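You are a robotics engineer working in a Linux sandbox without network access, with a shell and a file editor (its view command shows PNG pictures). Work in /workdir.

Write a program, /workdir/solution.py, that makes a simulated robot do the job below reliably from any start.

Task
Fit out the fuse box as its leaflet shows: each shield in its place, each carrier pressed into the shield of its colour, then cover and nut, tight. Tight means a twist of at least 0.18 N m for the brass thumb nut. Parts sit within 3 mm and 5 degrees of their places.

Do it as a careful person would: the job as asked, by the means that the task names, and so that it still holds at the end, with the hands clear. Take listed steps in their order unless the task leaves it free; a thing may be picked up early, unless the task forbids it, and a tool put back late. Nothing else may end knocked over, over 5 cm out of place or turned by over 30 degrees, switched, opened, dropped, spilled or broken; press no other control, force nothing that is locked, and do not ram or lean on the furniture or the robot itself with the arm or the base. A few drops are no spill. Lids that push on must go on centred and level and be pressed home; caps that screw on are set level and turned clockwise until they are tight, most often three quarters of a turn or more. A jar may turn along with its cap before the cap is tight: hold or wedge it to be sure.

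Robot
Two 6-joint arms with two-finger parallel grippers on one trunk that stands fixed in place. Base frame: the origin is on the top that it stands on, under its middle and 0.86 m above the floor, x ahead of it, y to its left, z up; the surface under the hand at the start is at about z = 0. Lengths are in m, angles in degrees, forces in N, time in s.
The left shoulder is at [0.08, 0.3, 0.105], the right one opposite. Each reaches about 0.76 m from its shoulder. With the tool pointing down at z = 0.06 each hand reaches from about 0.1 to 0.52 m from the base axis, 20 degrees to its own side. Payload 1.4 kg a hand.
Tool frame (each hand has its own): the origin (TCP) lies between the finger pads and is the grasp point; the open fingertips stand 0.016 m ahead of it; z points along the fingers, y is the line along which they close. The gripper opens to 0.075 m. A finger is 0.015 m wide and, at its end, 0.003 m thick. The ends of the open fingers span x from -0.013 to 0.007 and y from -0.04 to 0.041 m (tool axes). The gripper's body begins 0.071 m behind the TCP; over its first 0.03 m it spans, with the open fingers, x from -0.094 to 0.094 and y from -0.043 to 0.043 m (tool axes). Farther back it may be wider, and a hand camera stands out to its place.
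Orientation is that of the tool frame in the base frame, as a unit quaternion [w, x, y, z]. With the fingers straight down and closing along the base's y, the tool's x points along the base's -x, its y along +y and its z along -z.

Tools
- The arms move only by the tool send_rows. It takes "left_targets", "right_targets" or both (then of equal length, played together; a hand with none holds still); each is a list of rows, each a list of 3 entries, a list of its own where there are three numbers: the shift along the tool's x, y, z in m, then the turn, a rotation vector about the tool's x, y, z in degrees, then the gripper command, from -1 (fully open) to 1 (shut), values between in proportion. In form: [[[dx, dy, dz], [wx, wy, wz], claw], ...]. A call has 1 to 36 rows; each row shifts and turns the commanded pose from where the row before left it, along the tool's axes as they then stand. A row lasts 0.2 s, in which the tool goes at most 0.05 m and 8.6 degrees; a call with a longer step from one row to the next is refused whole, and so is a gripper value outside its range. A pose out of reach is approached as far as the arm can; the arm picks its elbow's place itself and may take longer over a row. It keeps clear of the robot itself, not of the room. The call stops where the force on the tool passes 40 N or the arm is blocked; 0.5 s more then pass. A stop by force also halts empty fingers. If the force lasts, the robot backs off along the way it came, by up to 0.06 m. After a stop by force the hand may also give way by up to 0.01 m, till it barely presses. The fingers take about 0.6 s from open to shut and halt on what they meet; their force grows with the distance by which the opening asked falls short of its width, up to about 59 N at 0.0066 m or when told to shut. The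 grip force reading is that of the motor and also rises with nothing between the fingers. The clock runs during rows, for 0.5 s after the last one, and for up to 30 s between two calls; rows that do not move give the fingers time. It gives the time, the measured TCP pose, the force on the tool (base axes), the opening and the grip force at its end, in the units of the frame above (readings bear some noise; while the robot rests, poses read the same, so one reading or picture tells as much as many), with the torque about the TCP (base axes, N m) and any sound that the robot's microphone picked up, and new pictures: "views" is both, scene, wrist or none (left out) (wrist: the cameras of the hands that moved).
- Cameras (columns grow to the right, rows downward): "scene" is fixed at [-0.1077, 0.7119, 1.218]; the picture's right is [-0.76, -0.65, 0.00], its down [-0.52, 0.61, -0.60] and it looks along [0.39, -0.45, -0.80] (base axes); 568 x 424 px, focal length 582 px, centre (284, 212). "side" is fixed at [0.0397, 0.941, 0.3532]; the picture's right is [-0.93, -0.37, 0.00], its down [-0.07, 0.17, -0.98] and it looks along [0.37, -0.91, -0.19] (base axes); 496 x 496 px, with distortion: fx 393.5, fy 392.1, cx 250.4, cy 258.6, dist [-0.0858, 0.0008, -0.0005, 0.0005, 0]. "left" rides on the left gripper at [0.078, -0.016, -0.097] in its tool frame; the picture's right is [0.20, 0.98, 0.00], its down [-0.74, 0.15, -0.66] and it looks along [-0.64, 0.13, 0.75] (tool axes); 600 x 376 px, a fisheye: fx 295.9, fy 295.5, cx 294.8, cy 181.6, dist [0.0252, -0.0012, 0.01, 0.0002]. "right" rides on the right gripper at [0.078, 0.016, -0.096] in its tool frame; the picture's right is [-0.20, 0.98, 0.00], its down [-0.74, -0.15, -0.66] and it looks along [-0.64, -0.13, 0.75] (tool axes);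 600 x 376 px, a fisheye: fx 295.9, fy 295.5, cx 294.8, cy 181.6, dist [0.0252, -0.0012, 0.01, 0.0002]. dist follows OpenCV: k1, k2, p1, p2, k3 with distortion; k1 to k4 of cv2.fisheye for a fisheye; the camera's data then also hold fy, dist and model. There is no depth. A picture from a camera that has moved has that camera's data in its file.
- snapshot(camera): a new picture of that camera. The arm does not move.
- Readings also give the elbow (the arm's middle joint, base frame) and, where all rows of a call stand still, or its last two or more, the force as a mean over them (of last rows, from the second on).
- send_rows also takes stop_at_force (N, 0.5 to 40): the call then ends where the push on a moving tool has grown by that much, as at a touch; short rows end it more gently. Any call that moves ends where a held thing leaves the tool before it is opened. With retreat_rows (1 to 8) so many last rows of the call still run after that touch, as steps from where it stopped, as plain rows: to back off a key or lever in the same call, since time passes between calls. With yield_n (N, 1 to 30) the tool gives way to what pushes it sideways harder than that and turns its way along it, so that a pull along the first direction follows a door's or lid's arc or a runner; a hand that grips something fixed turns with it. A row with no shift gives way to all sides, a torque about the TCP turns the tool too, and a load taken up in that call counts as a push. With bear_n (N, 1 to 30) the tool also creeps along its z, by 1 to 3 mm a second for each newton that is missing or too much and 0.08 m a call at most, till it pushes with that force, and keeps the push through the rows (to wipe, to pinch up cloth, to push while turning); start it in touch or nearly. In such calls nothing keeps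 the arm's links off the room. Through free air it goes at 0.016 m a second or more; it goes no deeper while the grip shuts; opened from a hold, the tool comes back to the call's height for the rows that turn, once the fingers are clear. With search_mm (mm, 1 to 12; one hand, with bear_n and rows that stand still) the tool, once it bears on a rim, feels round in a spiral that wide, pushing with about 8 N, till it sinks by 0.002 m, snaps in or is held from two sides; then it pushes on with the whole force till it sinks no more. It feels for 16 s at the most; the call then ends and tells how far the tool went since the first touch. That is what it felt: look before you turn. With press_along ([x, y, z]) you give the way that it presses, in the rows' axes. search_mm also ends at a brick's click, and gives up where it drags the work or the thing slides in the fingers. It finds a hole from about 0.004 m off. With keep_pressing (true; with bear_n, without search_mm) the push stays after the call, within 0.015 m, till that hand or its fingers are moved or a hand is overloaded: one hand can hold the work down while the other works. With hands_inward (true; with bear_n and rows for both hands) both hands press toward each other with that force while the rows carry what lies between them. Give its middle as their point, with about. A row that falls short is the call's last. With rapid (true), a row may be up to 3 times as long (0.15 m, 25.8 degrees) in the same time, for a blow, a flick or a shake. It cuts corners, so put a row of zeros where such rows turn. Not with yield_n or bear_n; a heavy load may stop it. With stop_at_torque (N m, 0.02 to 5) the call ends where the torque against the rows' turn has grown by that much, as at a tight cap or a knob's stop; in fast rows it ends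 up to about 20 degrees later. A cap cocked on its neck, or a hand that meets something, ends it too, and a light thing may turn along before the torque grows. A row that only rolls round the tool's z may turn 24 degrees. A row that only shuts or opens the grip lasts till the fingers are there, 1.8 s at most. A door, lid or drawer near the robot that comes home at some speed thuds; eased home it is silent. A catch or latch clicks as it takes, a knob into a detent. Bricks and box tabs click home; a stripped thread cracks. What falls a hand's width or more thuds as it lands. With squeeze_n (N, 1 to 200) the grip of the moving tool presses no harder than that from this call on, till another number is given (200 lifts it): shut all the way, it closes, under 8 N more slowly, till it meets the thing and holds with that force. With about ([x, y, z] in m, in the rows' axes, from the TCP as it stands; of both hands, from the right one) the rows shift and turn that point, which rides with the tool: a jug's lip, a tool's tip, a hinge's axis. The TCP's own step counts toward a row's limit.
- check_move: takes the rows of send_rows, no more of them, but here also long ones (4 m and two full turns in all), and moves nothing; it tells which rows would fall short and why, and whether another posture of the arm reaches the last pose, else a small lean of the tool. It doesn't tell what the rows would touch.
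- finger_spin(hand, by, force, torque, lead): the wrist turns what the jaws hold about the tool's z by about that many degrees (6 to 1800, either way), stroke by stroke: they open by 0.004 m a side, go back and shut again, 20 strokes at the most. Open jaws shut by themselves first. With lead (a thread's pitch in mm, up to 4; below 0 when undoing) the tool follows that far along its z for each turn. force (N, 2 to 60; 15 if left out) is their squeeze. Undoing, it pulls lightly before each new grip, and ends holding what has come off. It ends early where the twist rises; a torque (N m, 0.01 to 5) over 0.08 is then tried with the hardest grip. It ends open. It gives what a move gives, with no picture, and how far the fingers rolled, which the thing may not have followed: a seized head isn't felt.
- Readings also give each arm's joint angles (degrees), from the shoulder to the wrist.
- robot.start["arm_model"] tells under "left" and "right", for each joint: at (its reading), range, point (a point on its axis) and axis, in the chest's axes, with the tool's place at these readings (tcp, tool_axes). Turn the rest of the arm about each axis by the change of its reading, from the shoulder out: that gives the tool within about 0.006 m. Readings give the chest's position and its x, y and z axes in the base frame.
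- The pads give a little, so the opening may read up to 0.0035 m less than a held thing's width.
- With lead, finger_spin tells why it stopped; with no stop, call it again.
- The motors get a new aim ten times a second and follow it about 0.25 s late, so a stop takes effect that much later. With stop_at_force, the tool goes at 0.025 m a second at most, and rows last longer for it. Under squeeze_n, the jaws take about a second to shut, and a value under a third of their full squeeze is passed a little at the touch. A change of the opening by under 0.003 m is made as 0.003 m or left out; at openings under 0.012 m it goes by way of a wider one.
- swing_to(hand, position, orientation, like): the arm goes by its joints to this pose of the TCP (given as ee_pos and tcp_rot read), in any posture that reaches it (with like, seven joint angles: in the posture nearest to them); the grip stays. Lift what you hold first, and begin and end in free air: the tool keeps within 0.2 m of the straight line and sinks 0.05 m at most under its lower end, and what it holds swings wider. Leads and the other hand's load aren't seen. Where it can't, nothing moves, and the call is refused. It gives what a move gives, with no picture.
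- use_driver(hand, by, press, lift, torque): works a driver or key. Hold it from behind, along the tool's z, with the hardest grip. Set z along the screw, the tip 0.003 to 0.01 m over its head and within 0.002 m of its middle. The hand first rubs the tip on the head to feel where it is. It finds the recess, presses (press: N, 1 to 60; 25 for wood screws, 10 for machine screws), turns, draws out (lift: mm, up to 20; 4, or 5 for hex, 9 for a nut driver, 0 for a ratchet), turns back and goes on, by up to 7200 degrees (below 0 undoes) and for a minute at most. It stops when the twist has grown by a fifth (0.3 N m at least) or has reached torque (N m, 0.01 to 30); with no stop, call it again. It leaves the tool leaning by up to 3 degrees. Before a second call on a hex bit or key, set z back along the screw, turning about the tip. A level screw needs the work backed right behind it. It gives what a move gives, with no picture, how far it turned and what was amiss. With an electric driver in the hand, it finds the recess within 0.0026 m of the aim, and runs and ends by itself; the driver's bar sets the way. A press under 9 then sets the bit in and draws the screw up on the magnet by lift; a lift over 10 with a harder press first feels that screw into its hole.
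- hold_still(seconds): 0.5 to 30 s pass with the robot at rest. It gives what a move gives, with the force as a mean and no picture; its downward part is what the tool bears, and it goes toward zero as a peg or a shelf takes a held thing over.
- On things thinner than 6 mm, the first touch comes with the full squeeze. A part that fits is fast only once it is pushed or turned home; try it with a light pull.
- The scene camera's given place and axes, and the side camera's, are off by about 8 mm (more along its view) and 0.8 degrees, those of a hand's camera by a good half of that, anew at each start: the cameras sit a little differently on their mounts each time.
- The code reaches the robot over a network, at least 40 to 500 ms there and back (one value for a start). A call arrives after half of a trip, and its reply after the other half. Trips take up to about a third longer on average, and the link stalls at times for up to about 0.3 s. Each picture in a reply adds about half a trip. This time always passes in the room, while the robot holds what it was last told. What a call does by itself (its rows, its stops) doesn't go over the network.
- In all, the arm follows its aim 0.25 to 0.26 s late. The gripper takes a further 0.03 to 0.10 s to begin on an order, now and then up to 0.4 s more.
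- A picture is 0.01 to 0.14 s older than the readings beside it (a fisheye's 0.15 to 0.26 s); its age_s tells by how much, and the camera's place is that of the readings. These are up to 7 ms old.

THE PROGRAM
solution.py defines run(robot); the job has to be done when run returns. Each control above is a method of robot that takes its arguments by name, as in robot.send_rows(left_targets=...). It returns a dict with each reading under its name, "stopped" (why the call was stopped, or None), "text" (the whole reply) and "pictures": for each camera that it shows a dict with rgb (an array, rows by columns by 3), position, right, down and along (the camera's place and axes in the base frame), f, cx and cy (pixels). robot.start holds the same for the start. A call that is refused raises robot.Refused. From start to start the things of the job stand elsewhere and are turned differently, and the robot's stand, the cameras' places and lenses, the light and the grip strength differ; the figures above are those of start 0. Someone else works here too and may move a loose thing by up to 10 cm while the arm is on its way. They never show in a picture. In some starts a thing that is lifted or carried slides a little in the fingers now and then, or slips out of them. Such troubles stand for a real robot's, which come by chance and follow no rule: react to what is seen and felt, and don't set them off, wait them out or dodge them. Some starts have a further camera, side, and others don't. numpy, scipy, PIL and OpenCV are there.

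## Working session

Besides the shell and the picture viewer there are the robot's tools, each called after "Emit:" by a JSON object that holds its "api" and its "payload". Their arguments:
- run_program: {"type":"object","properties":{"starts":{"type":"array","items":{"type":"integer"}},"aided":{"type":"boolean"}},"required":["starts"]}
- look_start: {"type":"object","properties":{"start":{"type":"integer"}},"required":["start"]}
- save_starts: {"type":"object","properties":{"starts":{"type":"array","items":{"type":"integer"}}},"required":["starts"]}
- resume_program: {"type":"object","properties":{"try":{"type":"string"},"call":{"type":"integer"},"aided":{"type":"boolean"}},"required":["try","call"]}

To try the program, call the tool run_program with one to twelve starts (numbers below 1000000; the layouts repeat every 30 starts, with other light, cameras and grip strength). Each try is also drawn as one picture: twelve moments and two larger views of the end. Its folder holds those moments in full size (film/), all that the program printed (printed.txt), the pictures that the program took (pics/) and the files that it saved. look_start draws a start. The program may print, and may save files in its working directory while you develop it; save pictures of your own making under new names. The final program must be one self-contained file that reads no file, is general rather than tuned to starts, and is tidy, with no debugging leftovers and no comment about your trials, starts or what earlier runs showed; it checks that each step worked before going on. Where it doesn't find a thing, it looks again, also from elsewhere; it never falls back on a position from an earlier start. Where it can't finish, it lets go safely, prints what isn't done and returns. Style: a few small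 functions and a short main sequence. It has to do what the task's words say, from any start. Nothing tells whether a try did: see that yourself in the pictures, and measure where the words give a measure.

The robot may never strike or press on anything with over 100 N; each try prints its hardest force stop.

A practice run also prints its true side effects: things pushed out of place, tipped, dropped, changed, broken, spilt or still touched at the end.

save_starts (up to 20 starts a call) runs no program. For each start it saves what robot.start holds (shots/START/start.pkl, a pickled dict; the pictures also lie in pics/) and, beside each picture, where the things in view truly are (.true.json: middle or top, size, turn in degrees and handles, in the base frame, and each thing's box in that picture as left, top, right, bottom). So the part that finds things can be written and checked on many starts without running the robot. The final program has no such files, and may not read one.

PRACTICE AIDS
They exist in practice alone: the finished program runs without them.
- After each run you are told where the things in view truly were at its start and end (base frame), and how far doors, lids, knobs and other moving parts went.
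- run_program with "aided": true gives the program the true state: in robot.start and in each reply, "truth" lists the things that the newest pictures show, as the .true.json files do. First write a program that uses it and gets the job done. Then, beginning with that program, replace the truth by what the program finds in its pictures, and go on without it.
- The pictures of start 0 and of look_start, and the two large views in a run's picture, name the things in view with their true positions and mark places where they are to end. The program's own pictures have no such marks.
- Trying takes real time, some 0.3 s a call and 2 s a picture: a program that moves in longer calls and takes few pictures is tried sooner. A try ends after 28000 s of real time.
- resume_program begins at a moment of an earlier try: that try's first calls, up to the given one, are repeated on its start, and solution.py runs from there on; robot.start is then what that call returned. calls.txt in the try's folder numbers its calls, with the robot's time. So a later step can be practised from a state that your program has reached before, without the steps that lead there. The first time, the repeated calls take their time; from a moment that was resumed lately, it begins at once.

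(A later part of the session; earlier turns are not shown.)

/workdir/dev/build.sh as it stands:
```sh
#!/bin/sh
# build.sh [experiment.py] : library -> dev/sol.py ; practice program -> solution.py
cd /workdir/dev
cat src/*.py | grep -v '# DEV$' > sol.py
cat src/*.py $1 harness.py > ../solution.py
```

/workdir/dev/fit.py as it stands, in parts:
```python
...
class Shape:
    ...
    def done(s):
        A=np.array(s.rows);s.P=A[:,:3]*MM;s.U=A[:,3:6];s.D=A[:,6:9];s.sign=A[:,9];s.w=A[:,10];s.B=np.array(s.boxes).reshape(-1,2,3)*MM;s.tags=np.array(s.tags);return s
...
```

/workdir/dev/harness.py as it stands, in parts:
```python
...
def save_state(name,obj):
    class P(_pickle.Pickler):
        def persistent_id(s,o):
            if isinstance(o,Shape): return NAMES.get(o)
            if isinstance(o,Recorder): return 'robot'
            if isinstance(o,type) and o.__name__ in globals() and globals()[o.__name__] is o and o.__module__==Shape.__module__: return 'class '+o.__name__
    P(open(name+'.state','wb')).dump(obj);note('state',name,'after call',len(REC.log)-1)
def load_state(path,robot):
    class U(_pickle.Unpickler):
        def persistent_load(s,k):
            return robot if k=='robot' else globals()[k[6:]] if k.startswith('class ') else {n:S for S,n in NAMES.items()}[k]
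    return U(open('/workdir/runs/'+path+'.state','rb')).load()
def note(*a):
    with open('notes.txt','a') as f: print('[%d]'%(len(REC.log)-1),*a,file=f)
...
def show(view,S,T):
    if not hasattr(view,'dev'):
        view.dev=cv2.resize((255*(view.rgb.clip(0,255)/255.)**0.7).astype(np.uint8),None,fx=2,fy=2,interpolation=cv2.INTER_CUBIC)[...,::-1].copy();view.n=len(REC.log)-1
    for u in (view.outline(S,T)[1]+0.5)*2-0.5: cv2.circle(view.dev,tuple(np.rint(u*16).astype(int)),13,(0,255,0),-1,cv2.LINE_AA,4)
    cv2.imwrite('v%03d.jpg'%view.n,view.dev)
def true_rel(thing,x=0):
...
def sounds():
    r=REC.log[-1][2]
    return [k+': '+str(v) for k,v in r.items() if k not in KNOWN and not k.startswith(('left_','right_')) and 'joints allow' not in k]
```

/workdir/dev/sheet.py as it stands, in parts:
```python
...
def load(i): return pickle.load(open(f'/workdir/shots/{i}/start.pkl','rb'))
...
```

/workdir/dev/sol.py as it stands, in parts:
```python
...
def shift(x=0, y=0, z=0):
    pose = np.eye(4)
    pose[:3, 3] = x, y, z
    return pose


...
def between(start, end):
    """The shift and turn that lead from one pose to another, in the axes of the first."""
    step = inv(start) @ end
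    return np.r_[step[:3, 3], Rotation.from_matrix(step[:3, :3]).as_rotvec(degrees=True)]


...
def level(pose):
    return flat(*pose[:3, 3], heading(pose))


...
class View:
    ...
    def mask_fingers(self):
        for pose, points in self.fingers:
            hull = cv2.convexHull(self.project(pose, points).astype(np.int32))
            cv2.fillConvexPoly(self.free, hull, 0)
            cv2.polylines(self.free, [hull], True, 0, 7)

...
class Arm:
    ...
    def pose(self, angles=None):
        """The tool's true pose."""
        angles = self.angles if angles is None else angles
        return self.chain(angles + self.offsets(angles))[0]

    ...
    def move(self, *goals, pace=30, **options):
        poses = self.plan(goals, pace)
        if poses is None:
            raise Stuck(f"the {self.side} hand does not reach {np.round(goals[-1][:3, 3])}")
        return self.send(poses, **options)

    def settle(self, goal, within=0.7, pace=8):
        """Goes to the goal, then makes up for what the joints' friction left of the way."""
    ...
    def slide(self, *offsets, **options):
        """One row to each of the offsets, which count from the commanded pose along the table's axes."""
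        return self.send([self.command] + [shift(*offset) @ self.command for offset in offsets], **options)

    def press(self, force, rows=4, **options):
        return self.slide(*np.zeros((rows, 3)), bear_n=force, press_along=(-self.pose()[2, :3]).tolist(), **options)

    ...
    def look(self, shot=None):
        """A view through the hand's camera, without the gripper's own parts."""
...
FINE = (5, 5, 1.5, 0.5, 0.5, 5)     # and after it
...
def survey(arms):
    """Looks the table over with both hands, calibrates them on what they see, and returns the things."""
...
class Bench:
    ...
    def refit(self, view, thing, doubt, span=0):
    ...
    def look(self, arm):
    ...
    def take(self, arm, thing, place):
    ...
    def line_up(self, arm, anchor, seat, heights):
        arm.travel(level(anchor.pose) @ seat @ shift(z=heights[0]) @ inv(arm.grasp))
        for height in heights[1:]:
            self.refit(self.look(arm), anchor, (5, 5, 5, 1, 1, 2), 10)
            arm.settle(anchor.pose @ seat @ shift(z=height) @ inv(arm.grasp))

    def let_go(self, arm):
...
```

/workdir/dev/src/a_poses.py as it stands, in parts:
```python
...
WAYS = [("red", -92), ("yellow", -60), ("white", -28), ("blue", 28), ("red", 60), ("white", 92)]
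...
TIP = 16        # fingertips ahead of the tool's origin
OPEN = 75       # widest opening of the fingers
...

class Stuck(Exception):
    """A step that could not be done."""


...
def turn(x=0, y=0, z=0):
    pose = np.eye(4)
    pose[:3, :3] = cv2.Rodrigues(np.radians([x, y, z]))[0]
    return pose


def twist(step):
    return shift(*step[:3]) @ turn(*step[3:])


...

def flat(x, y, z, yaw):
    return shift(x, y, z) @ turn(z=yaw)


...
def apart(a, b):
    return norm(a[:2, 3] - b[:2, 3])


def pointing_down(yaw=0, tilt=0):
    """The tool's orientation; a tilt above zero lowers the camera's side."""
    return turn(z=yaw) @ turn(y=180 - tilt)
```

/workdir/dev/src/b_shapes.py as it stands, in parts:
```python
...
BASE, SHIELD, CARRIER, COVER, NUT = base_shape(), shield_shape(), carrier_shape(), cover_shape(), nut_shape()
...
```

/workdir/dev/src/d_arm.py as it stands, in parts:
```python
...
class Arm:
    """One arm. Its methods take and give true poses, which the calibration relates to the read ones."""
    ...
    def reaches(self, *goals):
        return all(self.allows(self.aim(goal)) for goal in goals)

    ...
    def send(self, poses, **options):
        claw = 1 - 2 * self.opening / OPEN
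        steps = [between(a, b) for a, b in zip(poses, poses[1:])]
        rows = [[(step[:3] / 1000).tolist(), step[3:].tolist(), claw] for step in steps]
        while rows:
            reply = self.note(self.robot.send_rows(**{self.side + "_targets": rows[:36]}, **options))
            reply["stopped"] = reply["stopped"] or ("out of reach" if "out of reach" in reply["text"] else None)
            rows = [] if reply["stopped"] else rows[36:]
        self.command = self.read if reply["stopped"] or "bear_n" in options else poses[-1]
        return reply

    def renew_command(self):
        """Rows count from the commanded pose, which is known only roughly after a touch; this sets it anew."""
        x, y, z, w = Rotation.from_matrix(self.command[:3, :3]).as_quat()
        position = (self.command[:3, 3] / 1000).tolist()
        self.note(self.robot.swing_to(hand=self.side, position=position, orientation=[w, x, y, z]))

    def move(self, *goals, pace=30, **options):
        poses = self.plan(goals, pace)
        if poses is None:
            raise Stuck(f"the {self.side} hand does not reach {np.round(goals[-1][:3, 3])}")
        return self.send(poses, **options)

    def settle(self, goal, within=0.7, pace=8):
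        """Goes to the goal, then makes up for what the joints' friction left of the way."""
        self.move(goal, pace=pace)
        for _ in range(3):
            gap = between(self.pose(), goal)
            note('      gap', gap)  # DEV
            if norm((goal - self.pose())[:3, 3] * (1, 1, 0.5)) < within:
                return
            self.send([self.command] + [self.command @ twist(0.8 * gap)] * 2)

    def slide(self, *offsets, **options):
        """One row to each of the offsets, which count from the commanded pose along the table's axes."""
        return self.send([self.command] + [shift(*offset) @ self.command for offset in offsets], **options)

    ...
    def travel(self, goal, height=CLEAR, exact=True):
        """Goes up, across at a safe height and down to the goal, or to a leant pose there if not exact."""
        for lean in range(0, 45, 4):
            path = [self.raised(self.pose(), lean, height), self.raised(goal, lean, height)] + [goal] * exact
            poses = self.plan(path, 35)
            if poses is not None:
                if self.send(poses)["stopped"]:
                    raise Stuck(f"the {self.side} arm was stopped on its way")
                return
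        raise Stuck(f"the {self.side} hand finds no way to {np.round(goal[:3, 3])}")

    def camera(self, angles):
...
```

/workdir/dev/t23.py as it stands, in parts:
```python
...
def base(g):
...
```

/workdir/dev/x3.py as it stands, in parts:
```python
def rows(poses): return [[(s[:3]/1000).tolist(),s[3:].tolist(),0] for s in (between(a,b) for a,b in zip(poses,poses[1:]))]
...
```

View /workdir/dev/t.png

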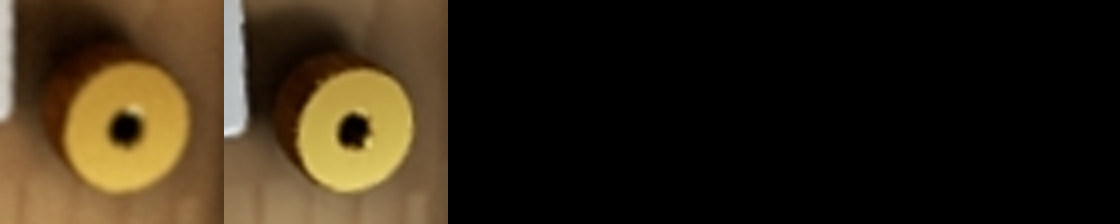

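```bash
cd /workdir/dev; cat > x7.py <<'E'

def descend(arm,goal,heights,gain,tag):
    arm.move(shift(z=heights[0])@goal,pace=10)
    for a,b in zip(heights,heights[1:]+[None]):
        gap=(shift(z=a)@goal-arm.pose())[:3,3]
        note(tag,a,gap,between(arm.pose(),shift(z=a)@goal)[3:],arm.force)
        if b is not None: arm.slide(gain*gap+(0,0,b-a))
def run(robot):
    b=load_state('014_start0/carrier1',robot);sh=b.shields
    left=[t for t in b.things if t.shape is CARRIER and t.pose[1,3]<-100]
    thing=[t for t in left if t.colour=='red'][0]
    arm=b.right
    b.take(arm,thing,level(sh[5].pose)@shift(z=-9))
    b.line_up(arm,sh[5],np.eye(4),(40,34))
    goal=sh[5].pose@inv(arm.grasp)
    for gain in (0,0.5,0.9):
        arm.move(shift(z=50)@goal,pace=10)
        descend(arm,goal,[39,36,33,30,27,24,21,18,15],gain,'R gain %.1f'%gain)
    for k in range(4):
        robot_r=arm.note(robot.hold_still(seconds=1));note('hold',(shift(z=15)@goal-arm.pose())[:3,3])
    b.refit(b.look(arm),sh[5],(5,5,5,1,1,2),10)
    goal=sh[5].pose@shift(x=3.5)@inv(arm.grasp)
    arm.settle(shift(z=14)@goal)
    r=arm.press(4,3);note('press',between(sh[5].pose,arm.pose()@arm.grasp),arm.force,true_rel(thing),r['stopped'],r['text'][-300:])
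    r=arm.press(4,3,search_mm=5);note('search',between(sh[5].pose,arm.pose()@arm.grasp),arm.force,r['stopped'],sounds(),r['time'],r['text'][-500:])
    b.let_go(arm);note(true_rel(thing))
    thing.pose=sh[5].pose@shift(z=-9)
    arm=b.left
    b.take(arm,thing,level(sh[0].pose)@shift(z=-9))
    b.line_up(arm,sh[0],np.eye(4),(40,34))
    goal=sh[0].pose@inv(arm.grasp)
    for gain in (0,0.5,0.9):
        arm.move(shift(z=50)@goal,pace=10)
        descend(arm,goal,[39,36,33,30,27,24,21,18,15],gain,'L gain %.1f'%gain)
    goal=sh[0].pose@shift(x=-3.5)@inv(arm.grasp)
    arm.settle(shift(z=14)@goal)
    r=arm.press(30,3,search_mm=5);note('search',between(sh[0].pose,arm.pose()@arm.grasp),arm.force,r['stopped'],sounds(),r['time'],r['text'][-500:])
    b.let_go(arm);note(true_rel(thing))
    save_state('carrier0',b)
E
./build.sh x7.py
```

```text
(no output)
```

Emit:
{"api": "resume_program", "payload": {"try": "014_start0", "call": 269, "aided": true}}

```text
start 0: the program ran to its end; ended at 439 s after 15 calls; force stops 0; side effects: fb carrier1 is still touched; picture: runs/015_start0/film.png
truly, at the start (base frame, m): fuse box base middle [0.234, 0.183, 0.044], turned -91.0 degrees; red fuse shield middle [0.28, -0.063, 0.01], turned -90.0 degrees; yellow fuse shield middle [0.208, -0.008, 0.01], turned -90.0 degrees; white fuse shield middle [0.352, -0.063, 0.01], turned -90.0 degrees; blue fuse shield middle [0.352, -0.008, 0.01], turned -90.0 degrees; red fuse shield middle [0.208, -0.063, 0.01], turned -90.0 degrees; white fuse shield middle [0.28, -0.008, 0.01], turned -90.0 degrees; fuse box cover middle [0.416, 0.22, 0.023], turned -96.0 degrees; red fuse carrier middle [0.315, -0.167, 0.029], turned -90.0 degrees; yellow fuse carrier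 middle [0.395, -0.223, 0.029], turned -90.0 degrees; white fuse carrier middle [0.235, -0.223, 0.029], turned -90.0 degrees; blue fuse carrier middle [0.235, -0.167, 0.029], turned -90.0 degrees; red fuse carrier middle [0.395, -0.167, 0.029], turned -90.0 degrees; white fuse carrier middle [0.315, -0.223, 0.029], turned -90.0 degrees; brass thumb nut middle [0.178, -0.195, 0.011], turned -90.0 degrees; carrier tray middle [0.29, -0.195, 0.013], turned -90.0 degrees
truly, at the end (base frame, m): fuse box base middle [0.234, 0.183, 0.044], turned -91.0 degrees; red fuse shield middle [0.246, 0.123, 0.042], turned -91.0 degrees; yellow fuse shield middle [0.248, 0.242, 0.042], turned -91.0 degrees; white fuse shield middle [0.246, 0.09, 0.042], turned -91.0 degrees; blue fuse shield middle [0.246, 0.155, 0.042], turned -91.0 degrees; red fuse shield middle [0.25, 0.274, 0.042], turned -91.0 degrees; white fuse shield middle [0.248, 0.21, 0.042], turned -91.0 degrees; fuse box cover middle [0.416, 0.22, 0.023], turned -96.0 degrees; red fuse carrier middle [0.244, 0.089, 0.093], turned -91.0 degrees; yellow fuse carrier middle [0.248, 0.242, 0.051], turned -91.0 degrees; white fuse carrier middle [0.248, 0.21, 0.051], turned -91.0 degrees; blue fuse carrier middle [0.235, -0.168, 0.029], turned -90.0 degrees; red fuse carrier middle [0.395, -0.168, 0.029], turned -90.0 degrees; white fuse carrier middle [0.315, -0.223, 0.029], turned -90.0 degrees; brass thumb nut middle [0.178, -0.195, 0.011], turned -90.0 degrees; shield tray middle [0.28, -0.035, 0.007], turned -90.0 degrees
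truly, parts that move: kitchen scale tare button slides from 0 (shut) to 2 (open) mm: -0 at the start, -0 to -0 on the way, -0 at the end
Traceback (most recent call last):
  File "solution.py", line 850, in run
    try: _main(rec)
         ~~~~~^^^^^
  File "solution.py", line 790, in run
    arm.move(shift(z=50)@goal,pace=10)
    ~~~~~~~~^^^^^^^^^^^^^^^^^^^^^^^^^^
  File "solution.py", line 488, in move
    raise Stuck(f"the {self.side} hand does not reach {np.round(goals[-1][:3, 3])}")
<run_path>.Stuck: the right hand does not reach [245.  86. 134.]
calls 16 cpu 1 real 41
```

```bash
cd /workdir/dev; sed -i 's/shift(z=50)@goal/shift(z=40)@goal/; s/\[39,36,33,30,27,24,21,18,15\]/[33,30,27,24,21,18,15]/' x7.py; ./build.sh x7.py; grep -n "z=40\|33,30" x7.py
```

```text
17:        arm.move(shift(z=40)@goal,pace=10)
18:        descend(arm,goal,[33,30,27,24,21,18,15],gain,'R gain %.1f'%gain)
33:        arm.move(shift(z=40)@goal,pace=10)
34:        descend(arm,goal,[33,30,27,24,21,18,15],gain,'L gain %.1f'%gain)
```

Emit:
{"api": "resume_program", "payload": {"try": "014_start0", "call": 269, "aided": true}}

```text
start 0: the program ran to its end; ended at 576 s after 104 calls; force stops 0; side effects: none; picture: runs/016_start0/film.png
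truly, at the start (base frame, m): fuse box base middle [0.234, 0.183, 0.044], turned -91.0 degrees; red fuse shield middle [0.28, -0.063, 0.01], turned -90.0 degrees; yellow fuse shield middle [0.208, -0.008, 0.01], turned -90.0 degrees; white fuse shield middle [0.352, -0.063, 0.01], turned -90.0 degrees; blue fuse shield middle [0.352, -0.008, 0.01], turned -90.0 degrees; red fuse shield middle [0.208, -0.063, 0.01], turned -90.0 degrees; white fuse shield middle [0.28, -0.008, 0.01], turned -90.0 degrees; fuse box cover middle [0.416, 0.22, 0.023], turned -96.0 degrees; red fuse carrier middle [0.315, -0.167, 0.029], turned -90.0 degrees; yellow fuse carrier middle [0.395, -0.223, 0.029], turned -90.0 degrees; white fuse carrier middle [0.235, -0.223, 0.029], turned -90.0 degrees; blue fuse carrier middle [0.235, -0.167, 0.029], turned -90.0 degrees; red fuse carrier middle [0.395, -0.167, 0.029], turned -90.0 degrees; white fuse carrier middle [0.315, -0.223, 0.029], turned -90.0 degrees; brass thumb nut middle [0.178, -0.195, 0.011], turned -90.0 degrees; carrier tray middle [0.29, -0.195, 0.013], turned -90.0 degrees
truly, at the end (base frame, m): fuse box base middle [0.234, 0.183, 0.044], turned -91.0 degrees; red fuse shield middle [0.246, 0.123, 0.042], turned -91.0 degrees; yellow fuse shield middle [0.248, 0.242, 0.042], turned -91.0 degrees; white fuse shield middle [0.245, 0.091, 0.042], turned -91.0 degrees; blue fuse shield middle [0.246, 0.155, 0.042], turned -91.0 degrees; red fuse shield middle [0.25, 0.274, 0.042], turned -91.0 degrees; white fuse shield middle [0.248, 0.21, 0.042], turned -91.0 degrees; fuse box cover middle [0.416, 0.22, 0.023], turned -96.0 degrees; red fuse carrier middle [0.255, 0.29, 0.056], turned -95.0 degrees; yellow fuse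 carrier middle [0.248, 0.242, 0.051], turned -91.0 degrees; white fuse carrier middle [0.248, 0.21, 0.051], turned -91.0 degrees; blue fuse carrier middle [0.235, -0.168, 0.029], turned -90.0 degrees; red fuse carrier middle [0.395, -0.168, 0.029], turned -90.0 degrees; white fuse carrier middle [0.315, -0.223, 0.029], turned -90.0 degrees; brass thumb nut middle [0.178, -0.195, 0.011], turned -90.0 degrees; kitchen scale tare button middle [0.184, 0.385, 0.019], slid to -0.0 (shut 0.0, open 0.002)
truly, parts that move: kitchen scale tare button slides from 0 (shut) to 2 (open) mm: -0 at the start, -0 to -0 on the way, -0 at the end
calls 105 cpu 2 real 447
```

```bash
cd /workdir; cat runs/016_start0/notes.txt | cut -c1-700
```

```text
[0] take red carrier right tilt 6
[3]     red carrier 0.71 72 [-0.   0.  -0.1 -0.  -0.   0. ]
[4]       gap [-0.3 -1.1  0.6  0.1  0.1 -0.4]
[5]     red carrier 0.58 72 [-0.  -0.2 -0.1 -0.1 -0.1  0.2]
[6]       gap [-0.8  0.5  1.   0.1  0.3 -0.5]
[7]       gap [ 0.  -0.8 -1.   0.3 -0.2  0.1]
[8]    width 43.2
[10]     red carrier 0.52 72 [ 0.3  0.1 -0.2 -0.  -1.  -0. ]
[12]     red carrier 0.53 72 [-0.   0.2  0.1 -0.1  0.  -0. ]
[12]     white shield 0.88 60 [ 0.6 -0.4  0.   0.  -0.3  1.1]
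[12]    rel [-1.3  0.  39.8 -0.1  0.4 -0.8]
[13]       gap [-0.8  0.8 -1.8  0.1 -0.2 -0.3]
[14]       gap [ 0.  -0.5 -0.5  0.1 -0.  -0.2]
[16] R gain 0.0 33 [-0.3  0.4  0.3] [ 0.1 -0.  -0.2] [-0.1  1.6  0. ]
[17] R gain 0.0 30 [0.1 0.6 0.9] [ 0.2 -0.3 -0.2] [1.3 3.1 0.8]
[18] R gain 0.0 27 [0.1 0.3 1. ] [ 0.2 -0.3 -0.2] [1.3 3.4 1.5]
[19] R gain 0.0 24 [0.1 0.9 1. ] [ 0.2 -0.3 -0.2] [1.9 3.4 0.2]
[20] R gain 0.0 21 [0.4 0.7 0.7] [ 0.2 -0.4 -0.2] [1.1 2.9 0.1]
[21] R gain 0.0 18 [0.3 0.5 0.8] [ 0.2 -0.4 -0.2] [2.3 2.5 0.9]
[22] R gain 0.0 15 [0.5 0.6 0.9] [ 0.2 -0.3 -0.3] [2.2 3.4 0.7]
[24] R gain 0.5 33 [0.2 0.7 0.9] [ 0.2 -0.3 -0.2] [0.2 2.  0.2]
[25] R gain 0.5 30 [ 0.1 -0.   1.1] [ 0.2 -0.3 -0.2] [0.6 2.8 0.2]
[26] R gain 0.5 27 [-0.  -0.3 -0.2] [ 0.2 -0.3 -0.2] [2.1 3.4 0.5]
[27] R gain 0.5 24 [0.5 0.5 0.5] [ 0.2 -0.4 -0.3] [2.  3.5 1. ]
[28] R gain 0.5 21 [ 0.2 -0.6 -1.3] [ 0.1 -0.2 -0.2] [-0.7 -0.2 -0.5]
[29] R gain 0.5 18 [-0.6 -0.6  0.2] [ 0.2 -0.3 -0.3] [1.1 2.  0.1]
[30] R gain 0.5 15 [-1.1 -0.5  0.5] [ 0.2 -0.3 -0.3] [ 1.2  3.  -0.2]
[32] R gain 0.9 33 [-0.2 -1.4  0.9] [ 0.2 -0.3 -0.2] [1.3 2.1 0.6]
[33] R gain 0.9 30 [-0.2 -0.6  1.2] [ 0.1 -0.3 -0.3] [0.7 3.8 0.7]
[34] R gain 0.9 27 [-0.4  0.7 -0.7] [ 0.2 -0.3 -0.3] [1.3 3.7 1.1]
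[35] R gain 0.9 24 [-0.2  0.5  0.6] [ 0.2 -0.4 -0.3] [1.2 2.5 1.3]
[36] R gain 0.9 21 [ 0.3  0.4 -1. ] [ 0.2 -0.3 -0.2] [2.  2.4 0.7]
[37] R gain 0.9 18 [0.3 0.8 0.1] [ 0.2 -0.3 -0.2] [ 1.8  3.7 -0.3]
[38] R gain 0.9 15 [-0.4  0.7 -2.1] [ 0.2 -0.3 -0.3] [-0.4 -1.1 -0.2]
[39] hold [-0.4  0.7 -2.2]
[40] hold [-0.4  0.6 -2.2]
[41] hold [-0.4  0.6 -2.2]
[42] hold [-0.4  0.6 -2.2]
[43]     red carrier 0.54 72 [ 0.1  0.2 -0.1 -0.1 -0.2 -0. ]
[43]     white shield 0.72 44 [-0.2  0.2 -0.1 -0.   0.2 -0.3]
[44]       gap [-0.1  0.4 -1.6  0.2 -0.3 -0.1]
[45]       gap [ 0.5  1.1 -0.6  0.  -0.1 -0.3]
[46]       gap [ 0.1 -1.   0.3 -0.1  0.1  0.1]
[48] press [ 4.5 -1.3 11.7  0.1  0.1  0. ] [1.8 3.4 5.3] TRUE [97.8 -0.7 12.  -1.   1. ] None 0.0432
right_grip_force: 46.7
right_joint angles: [65.3, 38.6, 0.0, 58.1, 76.1, 86.6, -22.2]
right_elbow: [0.137, -0.1321, 0.311]
right joints allow a turn about the tool's z of: [140.0, -90.0]
chest position: [-0.0002, -0.0001, 0.1049]
chest axes: [[1.0, 0.0, 0.0], [0.0, 1.0, 0.0], [0.0, 0.0, 1.0]]
[49] search [-0.3 -0.3 -9.2 -0.4 -2.3  0.2] [0.  0.5 1.2] stopped in row 3 (right hand): it sank and bears again, or is held from two sides; the commanded pose is now the measured one ['the right tool went since the first touch: [0.0015, 0.0073, -0.0207]', 'stopped in row 3 (right hand): it sank and bears again, or is held from two sides; the commanded pose is now the measured one'] 491.4 h: 0.0432
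right_grip_force: 46.3
right_joint angles: [65.7, 43.4, 0.0, 55.0, 76.9, 87.1, -22.0]
right_elbow: [0.1429, -0.1159, 0.2968]
right joints allow a turn about the tool's z of: [140.0, -90.0]
the right tool went since the first touch: [0.0015, 0.0073, -0.0207]
chest position: [-0.0002, -0.0001, 0.1049]
chest axes: [[1.0, 0.0, 0.0], [0.0, 1.0, 0.0], [0.0, 0.0, 1.0]]
stopped in row 3 (right hand): it sank and bears again, or is held from two sides; the commanded pose is now the measured one
[53]     red carrier 0.62 60 [-0.1  0.7  0.9  1.4  2.1 -0.5]
[53] TRUE [92.8  0.2 -9.   0.   0. ]
[53] take red carrier left tilt 0
[56]     red carrier 0.65 60 [-0.8  0.9  0.6  0.1  0.   0.6]
[57]       gap [-3.1  2.1 -2.1 -0.2 -0.5 -0.2]
[58]       gap [-1.4  1.4 -2.   0.1 -0.2 -0.3]
[59]       gap [ 1.  -1.3  0.4  0.1  0.5  0. ]
[61]     red carrier 0.68 60 [-0.3  0.1  0.2 -0.   0.  -0.1]
[62]       gap [-3.7  3.6 -2.8 -0.3 -0.2 -0. ]
[63]       gap [ 0.3  0.8 -0.4  0.1  0.2 -0. ]
[64]    width 43.0
[66]     red carrier 0.50 72 [-0.   0.1  0.2 -0.   0.7  0. ]
[68]     red carrier 0.57 72 [ 0.2  0.1 -0.3 -0.1  0.2  0. ]
[68]     red shield 0.78 49 [-0.7  0.1  0.2  0.2  0.3 -0.1]
[68]    rel [-2.4 -2.9 39.5 -0.1  0.7 -0. ]
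[69]       gap [-2.2  3.4 -0.5 -0.1 -0.7 -0. ]
[70]       gap [-0.5  0.4 -1.4 -0.1  0.2 -0.1]
[71]       gap [-0.  -0.1 -1.2  0.1  0.4 -0.3]
[73] L gain 0.0 33 [ 3.6 -1.6  2.1] [-0.2 -0.2 -0.4] [-0.4  0.5  0.3]
[74] L gain 0.0 30 [ 4.  -1.3  3.3] [-0.3 -0.2 -0.4] [ 1.7 -0.3  0.4]
[75] L gain 0.0 27 [ 3.6 -2.1  2.2] [-0.2 -0.2 -0.2] [0.3 0.  0.5]
[76] L gain 0.0 24 [ 3.9 -2.1  1.4] [-0.3 -0.2 -0.2] [1.  0.2 0.3]
[77] L gain 0.0 21 [ 4.  -1.5  1.8] [-0.3 -0.2 -0.3] [0.7 0.4 0.1]
[78] L gain 0.0 18 [ 3.8 -1.2  0.7] [-0.1 -0.3 -0.4] [0.9 0.6 0.6]
[79] L gain 0.0 15 [ 2.8 -1.5  1.3] [-0.2 -0.2 -0.2] [ 0.3  0.4 -0.5]
[81] L gain 0.5 33 [ 3.4 -1.1  3.5] [-0.2 -0.2 -0.3] [ 0.7 -0.6  0.3]
[82] L gain 0.5 30 [ 1.9 -1.7  1.4] [-0.2 -0.2 -0.1] [-0.6  0.6  0.2]
[83] L gain 0.5 27 [ 0.1 -0.9  0.4] [-0.2 -0.2 -0.2] [0.5 0.6 0.7]
[84] L gain 0.5 24 [-0.3 -0.7 -0.2] [-0.1 -0.1 -0.1] [-0.1 -0.2  0.8]
[85] L gain 0.5 21 [-0.9 -0.6 -1.5] [-0.2 -0.2 -0.1] [ 1.1 -0.2  0. ]
[86] L gain 0.5 18 [ 0.8 -0.3  0.7] [-0.3 -0.2 -0.4] [ 1.4 -0.9  0.6]
[87] L gain 0.5 15 [ 0.7 -0.   0.5] [-0.2 -0.2 -0.5] [1.1 0.5 0.9]
[89] L gain 0.9 33 [ 3.7 -1.9  1.7] [-0.2 -0.2 -0.2] [ 0.9  0.1 -0.8]
[90] L gain 0.9 30 [ 1.1 -1.6  0. ] [-0.3 -0.2 -0.2] [-1.2  0.  -0.6]
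[91] L gain 0.9 27 [-1.6  0.3 -0.1] [-0.1 -0.1 -0.4] [0.2 1.3 0.7]
[92] L gain 0.9 24 [-0.2 -0.1  0.7] [-0.2 -0.2 -0.4] [ 0.1 -0.8  0.5]
[93] L gain 0.9 21 [-0.2  0.8  0.3] [-0.2 -0.2 -0.5] [-0.2  0.6  0.9]
[94] L gain 0.9 18 [-0.2 -0.2  0.1] [-0.2 -0.2 -0.3] [ 0.8 -0.1 -0.6]
[95] L gain 0.9 15 [ 0.2 -0.8  0.9] [-0.2 -0.2 -0.2] [ 0.2 -0.1  0.7]
[96]       gap [-1.7  1.7 -2.3  0.2  0.  -0. ]
[97]       gap [-1.2  0.4 -0.6  0.   0.  -0.1]
[98]       gap [-0.3  0.9 -0.3  0.   0.  -0.3]
[100] search [-0.8  0.2 12.2  2.3  2.1 -0. ] [ 3.  -0.6 12.5] None ['the left tool went since the first touch: [-0.0005, -0.0047, 0.0007]'] 570.5 t_force: [-0.3, 0.1, 0.4]
right_mean force: [0.0, 0.17, -0.02]
right_moment: [0.04, -0.02, -0.02]
right_grip_width: 0.0541
right_grip_force: 0.1
right_joint angles: [33.8, -36.8, 0.0, 93.2, 74.9, 115.5, 22.6]
right_elbow: [-0.0548, -0.377, 0.3162]
left joints allow a turn about the tool's z of: [40.0, -210.0]
the left tool went since the first touch: [-0.0005, -0.0047, 0.0007]
chest position: [-0.0002, -0.0001, 0.1049]
chest axes: [[1.0, 0.0, 0.0001], [0.0, 1.0, 0.0001], [-0.0001, -0.0001, 1.0]]
[104]     red carrier 0.35 72 [ 3.  -0.1  1.7 -2.9 -2.3 -1.6]
[104] TRUE [-107.4    5.7   -6.    -4.    31. ]
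[104] state carrier0 after call 104
```

```bash
cd /workdir
cd dev; python3 - <<'E'
import re
p='src/d_arm.py';s=open(p).read()
old=s[s.index('    def settle('):s.index('    def slide(')]
new='''    def steer(self, goal):
        """Goes on to a nearby goal, and makes up for some of what the joints' friction left of the last one."""
        step = 0.6 * between(self.pose(), self.goal) + between(self.goal, goal)
        shares = np.linspace(0, 1, int(norm(step) / 7) + 2)
        self.send([self.command @ twist(share * step) for share in shares])
        self.goal = goal
        note('      gap', (goal - self.pose())[:3, 3])  # DEV

'''
s=s.replace(old,new)
old=s[s.index('    def move('):s.index('    def steer(')]
s=s.replace(old,'')
s=s.replace('''                    raise Stuck(f"the {self.side} arm was stopped on its way")
                return
''','''                    raise Stuck(f"the {self.side} arm was stopped on its way")
                self.goal = path[-1]
                return
''')
s=s.replace('''            rows = [] if reply["stopped"] else rows[36:]
        self.command = self.read if reply["stopped"] or "bear_n" in options else poses[-1]
''','''            rows = [] if reply["stopped"] else rows[36:]
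        if reply["stopped"]: note('STOPPED', self.side, reply["stopped"], self.width)  # DEV
        self.command = self.read if reply["stopped"] or "bear_n" in options else poses[-1]
        if self.load and self.width < GRIPS[self.load.shape].width - 4:
            raise Amiss(f"the {self.load} slipped out of the {self.side} hand")
''')
open(p,'w').write(s)
p='src/a_poses.py';s=open(p).read()
s=s.replace('''class Stuck(Exception):
    """A step that could not be done."""
''','''class Amiss(Exception):
    """A step that went wrong and is worth another try."""


class Stuck(Exception):
    """A step that cannot be done."""
''')
s=s.replace('''def flat(x, y, z, yaw):''','''def slant(pose):
    return np.degrees(np.arccos(min(1, pose[2, 2])))


def flat(x, y, z, yaw):''')
open(p,'w').write(s)
E
cat > src/f_steps.py <<'E'
# ---------------------------------------------------------------- taking and setting down

Grip = namedtuple("Grip", "depth width squeeze")
GRIPS = {SHIELD: Grip(6.5, 46, 25), CARRIER: Grip(15, 44, 50), COVER: Grip(22, 59, 20), NUT: Grip(9, 25.6, 20)}
PARKING = {"left": shift(240, 340, 320) @ pointing_down(0, 50), "right": shift(240, -250, 320) @ pointing_down(0, 50)}
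HELD = (2, 0.3, 2, 0.2, 1.5, 0.2)   # how far a held thing may lie from its guess
NEAR = (3, 3, 1.5, 0.7, 0.7, 2)     # and one that was measured before


def holding(arm, shape, *places):
    """The tool's pose on such a thing, with the least tilt that reaches all the places; else None."""
    for tilt in range(0, 26 if shape is CARRIER else 16, 2):
        grip = (shift(z=shape.size[2] - GRIPS[shape].depth) @ pointing_down(180 * (arm.side == "right"), tilt)
                @ shift(z=-TIP))
        if all(arm.reaches(shift(z=up) @ level(place) @ grip) for place in places for up in (0, 38)):
            return grip
    return None


def squared(grasp):
    """A thing's pose in the tool's frame once the fingers have centred and squared it."""
    pitch = np.degrees(np.arctan2(grasp[0, 2], grasp[2, 2]))
    return shift(grasp[0, 3], 0, grasp[2, 3]) @ turn(y=pitch) @ turn(z=180 * (grasp[1, 1] < 0))


class Bench:
    """The two arms and what is known of the things."""

    def __init__(self, robot):
        self.arms = self.left, self.right = Arm(robot, "left"), Arm(robot, "right")
        self.things = survey(self.arms)
        self.base = next(thing for thing in self.things if thing.shape is BASE)

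    def make_room(self, arm):
        for other in self.arms:
            if other is not arm and apart(other.pose(), PARKING[other.side]) > 15:
                other.travel(PARKING[other.side], exact=False)

    def refit(self, view, thing, doubt, span=0):
        view.blockers = [(other.shape, other.pose) for other in self.things
                         if other is not thing and apart(other.pose, thing.pose) < 170]
        guess = thing.pose if any(thing is arm.load for arm in self.arms) else level(thing.pose)
        fit = view.fit(thing.shape, guess, doubt, span, (-2, 0, 2))
        note('   ', thing, '%.2f' % fit.score, fit.count, between(thing.pose, fit.pose))  # DEV
        show(view, thing.shape, fit.pose)  # DEV
        if fit.score > 0.2:
            thing.pose = fit.pose
        return fit

    def look(self, arm):
        view = arm.look()
        if arm.load:
            arm.load.pose = arm.pose() @ squared(arm.grasp)
            self.refit(view, arm.load, HELD)
            arm.grasp = inv(arm.pose()) @ arm.load.pose
            view.mask_fingers()
        return view

    def take(self, arm, thing, grip):
        depth, width, squeeze = GRIPS[thing.shape]
        note('take', thing, arm.side, 'tilt %.0f' % np.degrees(np.arcsin(abs(grip[0, 2]))))  # DEV
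        self.make_room(arm)
        arm.opening = min(OPEN, width + (16 if thing.shape is COVER else 7))
        arm.travel(shift(z=depth + 18) @ level(thing.pose) @ grip)
        for span, heights in (10, (depth + 12, depth + 7)), (0, (depth + 3, depth / 2, 0)):
            if self.refit(self.look(arm), thing, FINE, span).score < 0.4:
                raise Amiss(f"the {thing} is not where it was")
            for height in heights:
                arm.steer(shift(z=height) @ level(thing.pose) @ grip)
        arm.grip(0, squeeze_n=squeeze)
        arm.load, arm.grasp = thing, inv(arm.pose()) @ thing.pose
        note('   width %.1f' % arm.width)  # DEV
        arm.slide(*[(0, 0, up) for up in (4, 9, 15, 22, 30)])

    def line_up(self, arm, anchor, seat, rim, doubt=NEAR):
        """Brings the held thing straight over its seat, down to just above the rim that it has to pass."""
        arm.travel(level(anchor.pose) @ seat @ shift(z=rim + 18) @ inv(arm.grasp))
        for span, heights in (10, (13, 8)), (0, (4.5, 2)):
            self.refit(self.look(arm), anchor, doubt, span)
            note('   rel', between(anchor.pose @ seat, arm.load.pose), true_rel(arm.load, seat[0, 3]))  # DEV
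            for height in heights:
                arm.steer(anchor.pose @ seat @ shift(z=rim + height) @ inv(arm.grasp))

    def lower(self, arm, anchor, seat, height):
        """Lowers the held thing toward that height over its seat, and tells the height that it got to."""
        arm.steer(anchor.pose @ seat @ shift(z=height) @ inv(arm.grasp))
        note('   down', between(anchor.pose @ seat, arm.pose() @ arm.grasp), arm.force, sounds())  # DEV
        return between(anchor.pose @ seat, arm.pose() @ arm.grasp)[2]

    def let_go(self, arm):
        thing, arm.load = arm.load, None
        thing.pose = arm.pose() @ arm.grasp
        arm.command = arm.read
        arm.grip(min(OPEN, GRIPS[thing.shape].width + 10))
        arm.slide(*[(0, 0, up) for up in (3, 8, 16, 25, 25)])
        arm.renew_command()
        view = self.look(arm)
        self.refit(view, thing, (3, 3, 3, 3, 3, 3))
        return view
E
cat > x8.py <<'E'

def run(robot):
    b=load_state('014_start0/carrier1',robot);sh=b.shields
    left=[t for t in b.things if t.shape is CARRIER and t.pose[1,3]<-100];I=np.eye(4)
    for k in (0,4,3,5):
        thing=[t for t in left if t.colour==WAYS[k][0]][0];left.remove(thing)
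        for arm,s in ((b.right,sh[5]),(b.left,sh[k]))[:1+(k<5)]:
            b.take(arm,thing,holding(arm,CARRIER,thing.pose,s.pose@shift(z=-9)))
            b.line_up(arm,s,I,12)
            if b.lower(arm,s,I,4)>7: note('MISS');return
            if s is sh[k]:
                arm.press(30,8);note('   pressed',between(s.pose,arm.pose()@arm.grasp),arm.force,sounds())
            else: b.lower(arm,s,I,-8)
            thing.pose=s.pose@shift(z=-9);b.let_go(arm);note('   PLACED',true_rel(thing,WAYS[k][1] if s is sh[k] else 92))
    arm=b.right;nut=[t for t in b.things if t.shape is NUT][0]
    for yaw in (0,-40,130):
        try:
            arm.travel(shift(*nut.pose[:2,3],70)@pointing_down(yaw,0),height=60);b.refit(b.look(arm),nut,FINE,10)
        except Stuck as e: note(e)
    arm=b.left;b.make_room(arm);arm.opening=OPEN
    for z in (110,82):
        arm.travel(level(b.base.pose)@shift(z=z)@pointing_down(0,0));b.refit(b.look(arm),b.base,NEAR,10);note(true_rel(b.base))
    save_state('carriers',b)
E
./build.sh x8.py
```

```text
(no output)
```

Emit:
{"api": "resume_program", "payload": {"try": "014_start0", "call": 269, "aided": true}}

```text
start 0: the program ran to its end; ended at 685 s after 179 calls; force stops 0; side effects: none; picture: runs/017_start0/film.png
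truly, at the start (base frame, m): fuse box base middle [0.234, 0.183, 0.044], turned -91.0 degrees; red fuse shield middle [0.28, -0.063, 0.01], turned -90.0 degrees; yellow fuse shield middle [0.208, -0.008, 0.01], turned -90.0 degrees; white fuse shield middle [0.352, -0.063, 0.01], turned -90.0 degrees; blue fuse shield middle [0.352, -0.008, 0.01], turned -90.0 degrees; red fuse shield middle [0.208, -0.063, 0.01], turned -90.0 degrees; white fuse shield middle [0.28, -0.008, 0.01], turned -90.0 degrees; fuse box cover middle [0.416, 0.22, 0.023], turned -96.0 degrees; red fuse carrier middle [0.315, -0.167, 0.029], turned -90.0 degrees; yellow fuse carrier middle [0.395, -0.223, 0.029], turned -90.0 degrees; white fuse carrier middle [0.235, -0.223, 0.029], turned -90.0 degrees; blue fuse carrier middle [0.235, -0.167, 0.029], turned -90.0 degrees; red fuse carrier middle [0.395, -0.167, 0.029], turned -90.0 degrees; white fuse carrier middle [0.315, -0.223, 0.029], turned -90.0 degrees; brass thumb nut middle [0.178, -0.195, 0.011], turned -90.0 degrees; carrier tray middle [0.29, -0.195, 0.013], turned -90.0 degrees
truly, at the end (base frame, m): fuse box base middle [0.234, 0.183, 0.044], turned -91.0 degrees; red fuse shield middle [0.246, 0.122, 0.042], turned -91.0 degrees; yellow fuse shield middle [0.248, 0.242, 0.042], turned -91.0 degrees; white fuse shield middle [0.246, 0.09, 0.042], turned -92.0 degrees; blue fuse shield middle [0.247, 0.154, 0.042], turned -91.0 degrees; red fuse shield middle [0.25, 0.274, 0.042], turned -91.0 degrees; white fuse shield middle [0.249, 0.21, 0.042], turned -91.0 degrees; fuse box cover middle [0.416, 0.22, 0.023], turned -96.0 degrees; red fuse carrier middle [0.25, 0.274, 0.056], turned -91.0 degrees; yellow fuse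 carrier middle [0.248, 0.242, 0.051], turned -91.0 degrees; white fuse carrier middle [0.248, 0.21, 0.051], turned -91.0 degrees; blue fuse carrier middle [0.247, 0.154, 0.051], turned -91.0 degrees; red fuse carrier middle [0.247, 0.122, 0.051], turned -91.0 degrees; white fuse carrier middle [0.246, 0.091, 0.051], turned -91.0 degrees; brass thumb nut middle [0.178, -0.195, 0.011], turned -90.0 degrees; kitchen scale tare button middle [0.184, 0.385, 0.019], slid to -0.0 (shut 0.0, open 0.002)
truly, parts that move: kitchen scale tare button slides from 0 (shut) to 2 (open) mm: -0 at the start, -0 to -0 on the way, -0 at the end; peg jaw turns from 0 (shut) to 17 (open) degrees: -0 at the start, -0 to -0 on the way, -0 at the end
calls 180 cpu 4 real 454
```

```bash
cd /workdir; grep -v "gap" runs/017_start0/notes.txt | cut -c1-200; grep -B1 "down" runs/017_start0/notes.txt | grep gap | cut -c1-60
```

```text
[0] take red carrier right tilt 6
[3]     red carrier 0.70 72 [-0.  -0.4 -0.1 -0.  -0.1  0.2]
[6]     red carrier 0.69 72 [ 0.1 -0.1 -0.1  0.  -0.1  0. ]
[10]    width 43.2
[13]     red carrier 0.53 72 [ 0.6  0.2 -0.6 -0.1 -0.5 -0. ]
[13]     white shield 0.88 49 [ 1.  -0.1 -0.3  0.1 -0.1  0.8]
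[13]    rel [ 0.   2.7 28.5  0.  -0.2 -0.7] TRUE [93.7  2.2 28.  -1.   0. ]
[16]     red carrier 0.54 72 [ 0.3  0.1  0.1 -0.1 -0.2 -0. ]
[16]     white shield 0.79 34 [-1.5 -1.9  0.5  0.   0.   0.2]
[16]    rel [ 3.1  0.8 19.4 -0.1 -0.6 -0.4] TRUE [95.8  0.3 19.  -1.   0. ]
[19]    down [-0.4 -0.3  4.2  0.1  0.1  0.1] [1.  3.1 0.1] []
[20]    down [-0.5  0.2 -5.8  0.1  0.1  0.1] [ 0.7  2.3 -0.7] []
[24]     red carrier 0.66 60 [ 1.1 -0.6 -2.9 -0.7 -0.2 -0.3]
[24]    PLACED TRUE [ 0.8 -0.8 -9.  -1.   0. ]
[24] take red carrier left tilt 0
[27]     red carrier 0.58 60 [-1.6  2.7  0.9  0.5  0.1 -0.3]
[30]     red carrier 0.65 60 [ 0.   0.2 -0.1 -0.   0.  -0.1]
[34]    width 43.0
[37]     red carrier 0.54 72 [ 0.4  0.  -0.2 -0.   0.6  0. ]
[37]     red shield 0.72 46 [0.  0.5 0.1 0.3 0.3 0. ]
[37]    rel [-0.3 -3.1 28.3 -0.   0.5 -0.2] TRUE [-92.2  -2.   28.   -1.    0. ]
[40]     red carrier 0.52 72 [ 0.1  0.1 -0.5 -0.   0.4  0. ]
[40]     red shield 0.64 44 [-0.6 -0.4  0.1  0.  -0.   0. ]
[40]    rel [ 0.8  0.4 20.7 -0.2  0.4 -0. ] TRUE [-91.3   1.   20.   -1.    1. ]
[43]    down [ 0.5  0.6  5.3  0.  -0.1 -0.1] [ 1.2 -0.2  3.8] []
[44]    pressed [-0.8 -2.3 -8.  -0.  -0.1  0.3] [-1.3 -4.2 26. ] []
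[48]     red carrier 0.39 72 [-1.5  1.9  3.9  0.3  0.  -0. ]
[48]    PLACED TRUE [ 0.7  1.  -4.   0.   1. ]
[48] take red carrier right tilt 6
[51]     red carrier 0.64 72 [-0.1 -0.2 -1.2  0.  -0.  -0.3]
[54]     red carrier 0.62 72 [ 0.  -0.1 -0.3  0.  -0.1  0. ]
[58]    width 43.2
[61]     red carrier 0.52 72 [ 0.3  0.1 -0.2 -0.1 -0.7 -0. ]
[61]     white shield 0.87 60 [ 1.2  2.9 -0.3 -0.1 -0.1  0.2]
[61]    rel [-1.8 -0.7 30.5  0.1 -0.4  0. ] TRUE [-91.3   1.   -4.    0.    1. ]
[64]     red carrier 0.54 72 [ 0.4  0.1 -0.  -0.1 -0.5 -0. ]
[64]     white shield 0.89 44 [-0.5 -0.8  0.3  0.1  0.1 -0.2]
[64]    rel [ 0.3  1.4 20.5  0.  -0.8  0. ] TRUE [-91.3   1.   -4.    0.    1. ]
[67]    down [-0.4 -0.7  2.9  0.  -0.1  0.3] [1.5 2.8 0.3] []
[68]    down [-0.7 -0.7 -8.4 -0.  -0.   0.2] [ 0.9  2.7 -0.6] []
[72]     red carrier 0.59 60 [-0.5  0.6 -1.4  1.2 -0.1 -0.6]
[72]    PLACED TRUE [-0.2  0.2 -9.   0.   0. ]
[72] take red carrier left tilt 0
[75]     red carrier 0.60 60 [ 0.2  0.7  1.3 -1.1  0.1  0.8]
[78]     red carrier 0.62 60 [ 0.4 -0.6 -0.2  0.   0.1 -0.1]
[82]    width 43.2
[85]     red carrier 0.46 72 [-0.2  0.1  0.2 -0.   0.4  0. ]
[85]     red shield 0.68 46 [ 0.9 -0.5 -0.9 -0.2 -1.3 -0.2]
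[85]    rel [-2.   0.  30.4 -0.3  0.6  0.5] TRUE [57.8 -0.4 30.   0.   0. ]
[88]     red carrier 0.47 72 [-0.1  0.1 -0.1 -0.1  0.2  0. ]
[88]     red shield 0.61 44 [ 0.1  0.3 -0.8  0.   0.  -0.2]
[88]    rel [-1.   0.3 21.8 -0.2  0.2  0.4] TRUE [58.8 -0.4 22.  -1.   1. ]
[91]    down [ 0.5  0.9  4.7  0.2 -0.2 -0.1] [ 0.3 -0.6  4. ] []
[92]    pressed [ -1.9  -0.4 -12.    0.1  -0.1   0.5] [ 0.  -5.5 27.1] ['heard: snap']
[96]     red carrier 0.23 72 [-0.6  1.5  3.3  0.4 -1.2 -0.3]
[96]    PLACED TRUE [ 0.8  0.7 -9.   0.   0. ]
[96] take blue carrier right tilt 6
[99]     blue carrier 0.69 72 [-0.3 -0.   0.7  0.  -0.1  0.4]
[102]     blue carrier 0.68 72 [ 0.6  0.4  0.2 -0.  -0.  -0.2]
[106]    width 43.2
[109]     blue carrier 0.54 72 [-0.8  0.  -0.6 -0.  -0.2 -0. ]
[109]     white shield 0.86 49 [ 0.1 -0.4 -0.1 -0.  -0.1  0.2]
[109]    rel [ 0.4  1.  30.7  0.1  0.1  0.2] TRUE [93.8  1.2 31.   0.   0. ]
[112]     blue carrier 0.51 72 [ 0.3 -0.1  0.3 -0.   0.  -0. ]
[112]     white shield 0.74 44 [-0.8 -1.2  0.2  0.1  0.1 -0. ]
[112]    rel [ 0.2  0.6 20.1 -0.2 -0.2  0. ] TRUE [92.8  1.2 20.  -1.   0. ]
[115]    down [-0.5 -0.5  4.5  0.2  0.5 -0.1] [-1.3 -3.  -0.8] []
[116]    down [-0.  -0.6 -8.6  0.2  0.3 -0.1] [0.5 1.1 0.6] []
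[120]     blue carrier 0.63 60 [ 0.2 -0.1  0.3 -0.7 -1.   0.2]
[120]    PLACED TRUE [-0.2 -0.8 -9.   0.   0. ]
[120] take blue carrier left tilt 0
[123]     blue carrier 0.65 60 [-1.   2.5  0.5  0.6  0.7 -0.1]
[126]     blue carrier 0.64 58 [-0.2  0.1 -0.2 -0.1  0.1 -0. ]
[130]    width 43.0
[133]     blue carrier 0.51 72 [ 0.   0.1 -0.4 -0.   0.3  0. ]
[133]     blue shield 0.59 38 [ 1.3 -0.7 -0.6 -0.7 -0.7 -0.8]
[133]    rel [-3.5 -1.8 30.5  0.   0.2  0.6] TRUE [22.8 -3.  32.   0.   0. ]
[136]     blue carrier 0.46 72 [ 0.   0.1  0.1 -0.  -0.   0. ]
[136]     blue shield 0.49 37 [-0.3  0.6 -0.8 -0.1 -0.  -0.2]
[136]    rel [ 0.5 -0.3 20.4 -0.2  0.   0.1] TRUE [27.8 -0.9 21.  -1.   0. ]
[139]    down [ 1.4  1.3  4.7  0.3 -0.4  0.1] [ 0.4 -1.7  4.7] []
[140]    pressed [ -1.1  -0.3 -12.5   0.   -0.4   0.7] [-1.  -4.7 26.2] ['heard: snap']
[144]     blue carrier 0.26 66 [-1.3  0.7  3.7 -0.3 -0.6 -0.1]
[144]    PLACED TRUE [-0.2  0.1 -9.   0.   0. ]
[144] take white carrier right tilt 6
[147]     white carrier 0.60 72 [ 0.   0.  -1.   0.  -0.1  0.2]
[150]     white carrier 0.62 72 [ 0.   0.4  0.   0.1 -0.  -0. ]
[154]    width 43.2
[157]     white carrier 0.54 72 [-0.1  0.1  0.3 -0.1 -0.5 -0. ]
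[157]     white shield 0.84 59 [ 0.8  1.9 -0.5 -0.1 -0.1 -0.1]
[157]    rel [-1.4 -0.  30.8 -0.2 -0.3  0.4] TRUE [-27.2   0.1  -9.    0.    1. ]
[160]     white carrier 0.54 72 [ 0.2  0.1  0.1 -0.1 -0.1 -0. ]
[160]     white shield 0.61 44 [0.  0.2 0.5 0.1 0.  0.1]
[160]    rel [ 1.  -0.8 18.8 -0.2 -0.5  0. ] TRUE [-27.2   0.1  -9.    0.    1. ]
[163]    down [-0.2 -0.1  6.8 -0.   0.3 -0.2] [ 0.1  1.6 -0.5] []
[164]    pressed [  1.1  -1.1 -13.9   0.3   1.   -0.2] [-1.1  0.4 25.2] ['heard: snap']
[168]     white carrier 0.20 72 [ 1.9 -0.9  3.8 -0.9  1.3 -3.2]
[168]    PLACED TRUE [-0.2  0.2 -9.   0.   1. ]
[170]     nut 0.40 40 [ 1.2  0.1  0.3 -0.  -0.   0. ]
[172]     nut 0.42 40 [-0.3  1.5 -0.2 -0.   0.   0. ]
[174]     nut 0.42 40 [ 2.   0.4 -0.7 -0.  -0.   0. ]
[177]     base 0.83 126 [-0.1  1.4  0.2  0.2  0.2  0.1]
[177] TRUE [  0.  -13.4 -36.    0.    0. ]
[179]     base 0.84 118 [ 0.3 -0.2 -0.1  0.1 -0.  -0.2]
[179] TRUE [  0.  -13.4 -36.    0.    0. ]
[179] state carriers after call 179
[19]       gap [ 0.4 -0.3 -0.2]
[20]       gap [-0.1 -0.4 -2.2]
[43]       gap [-0.5  0.4 -1.3]
[67]       gap [ 0.7 -0.5  1.1]
[68]       gap [ 0.6 -0.7  0.4]
[91]       gap [-0.7  0.4 -0.7]
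[115]       gap [ 0.7 -0.1 -0.4]
[116]       gap [0.7 0.2 0.6]
[139]       gap [-1.   1.1 -0.7]
[163]       gap [ 0.1  0.  -2.8]
```

```bash
cd /workdir/runs/017_start0; ls pics | tail -10 | tr '\n' ' '; python3 - <<'E'
import cv2,numpy as np
a=cv2.imread('v170.jpg')[150:650,300:900];b=cv2.imread('v179.jpg')[100:600,250:950]
cv2.imwrite('/workdir/dev/t.png',np.hstack([a,b]))
E
```

```text
490_right.json 490_right.png 493_right.json 493_right.png 495_right.json 495_right.png 498_left.json 498_left.png 500_left.json 500_left.png 
```

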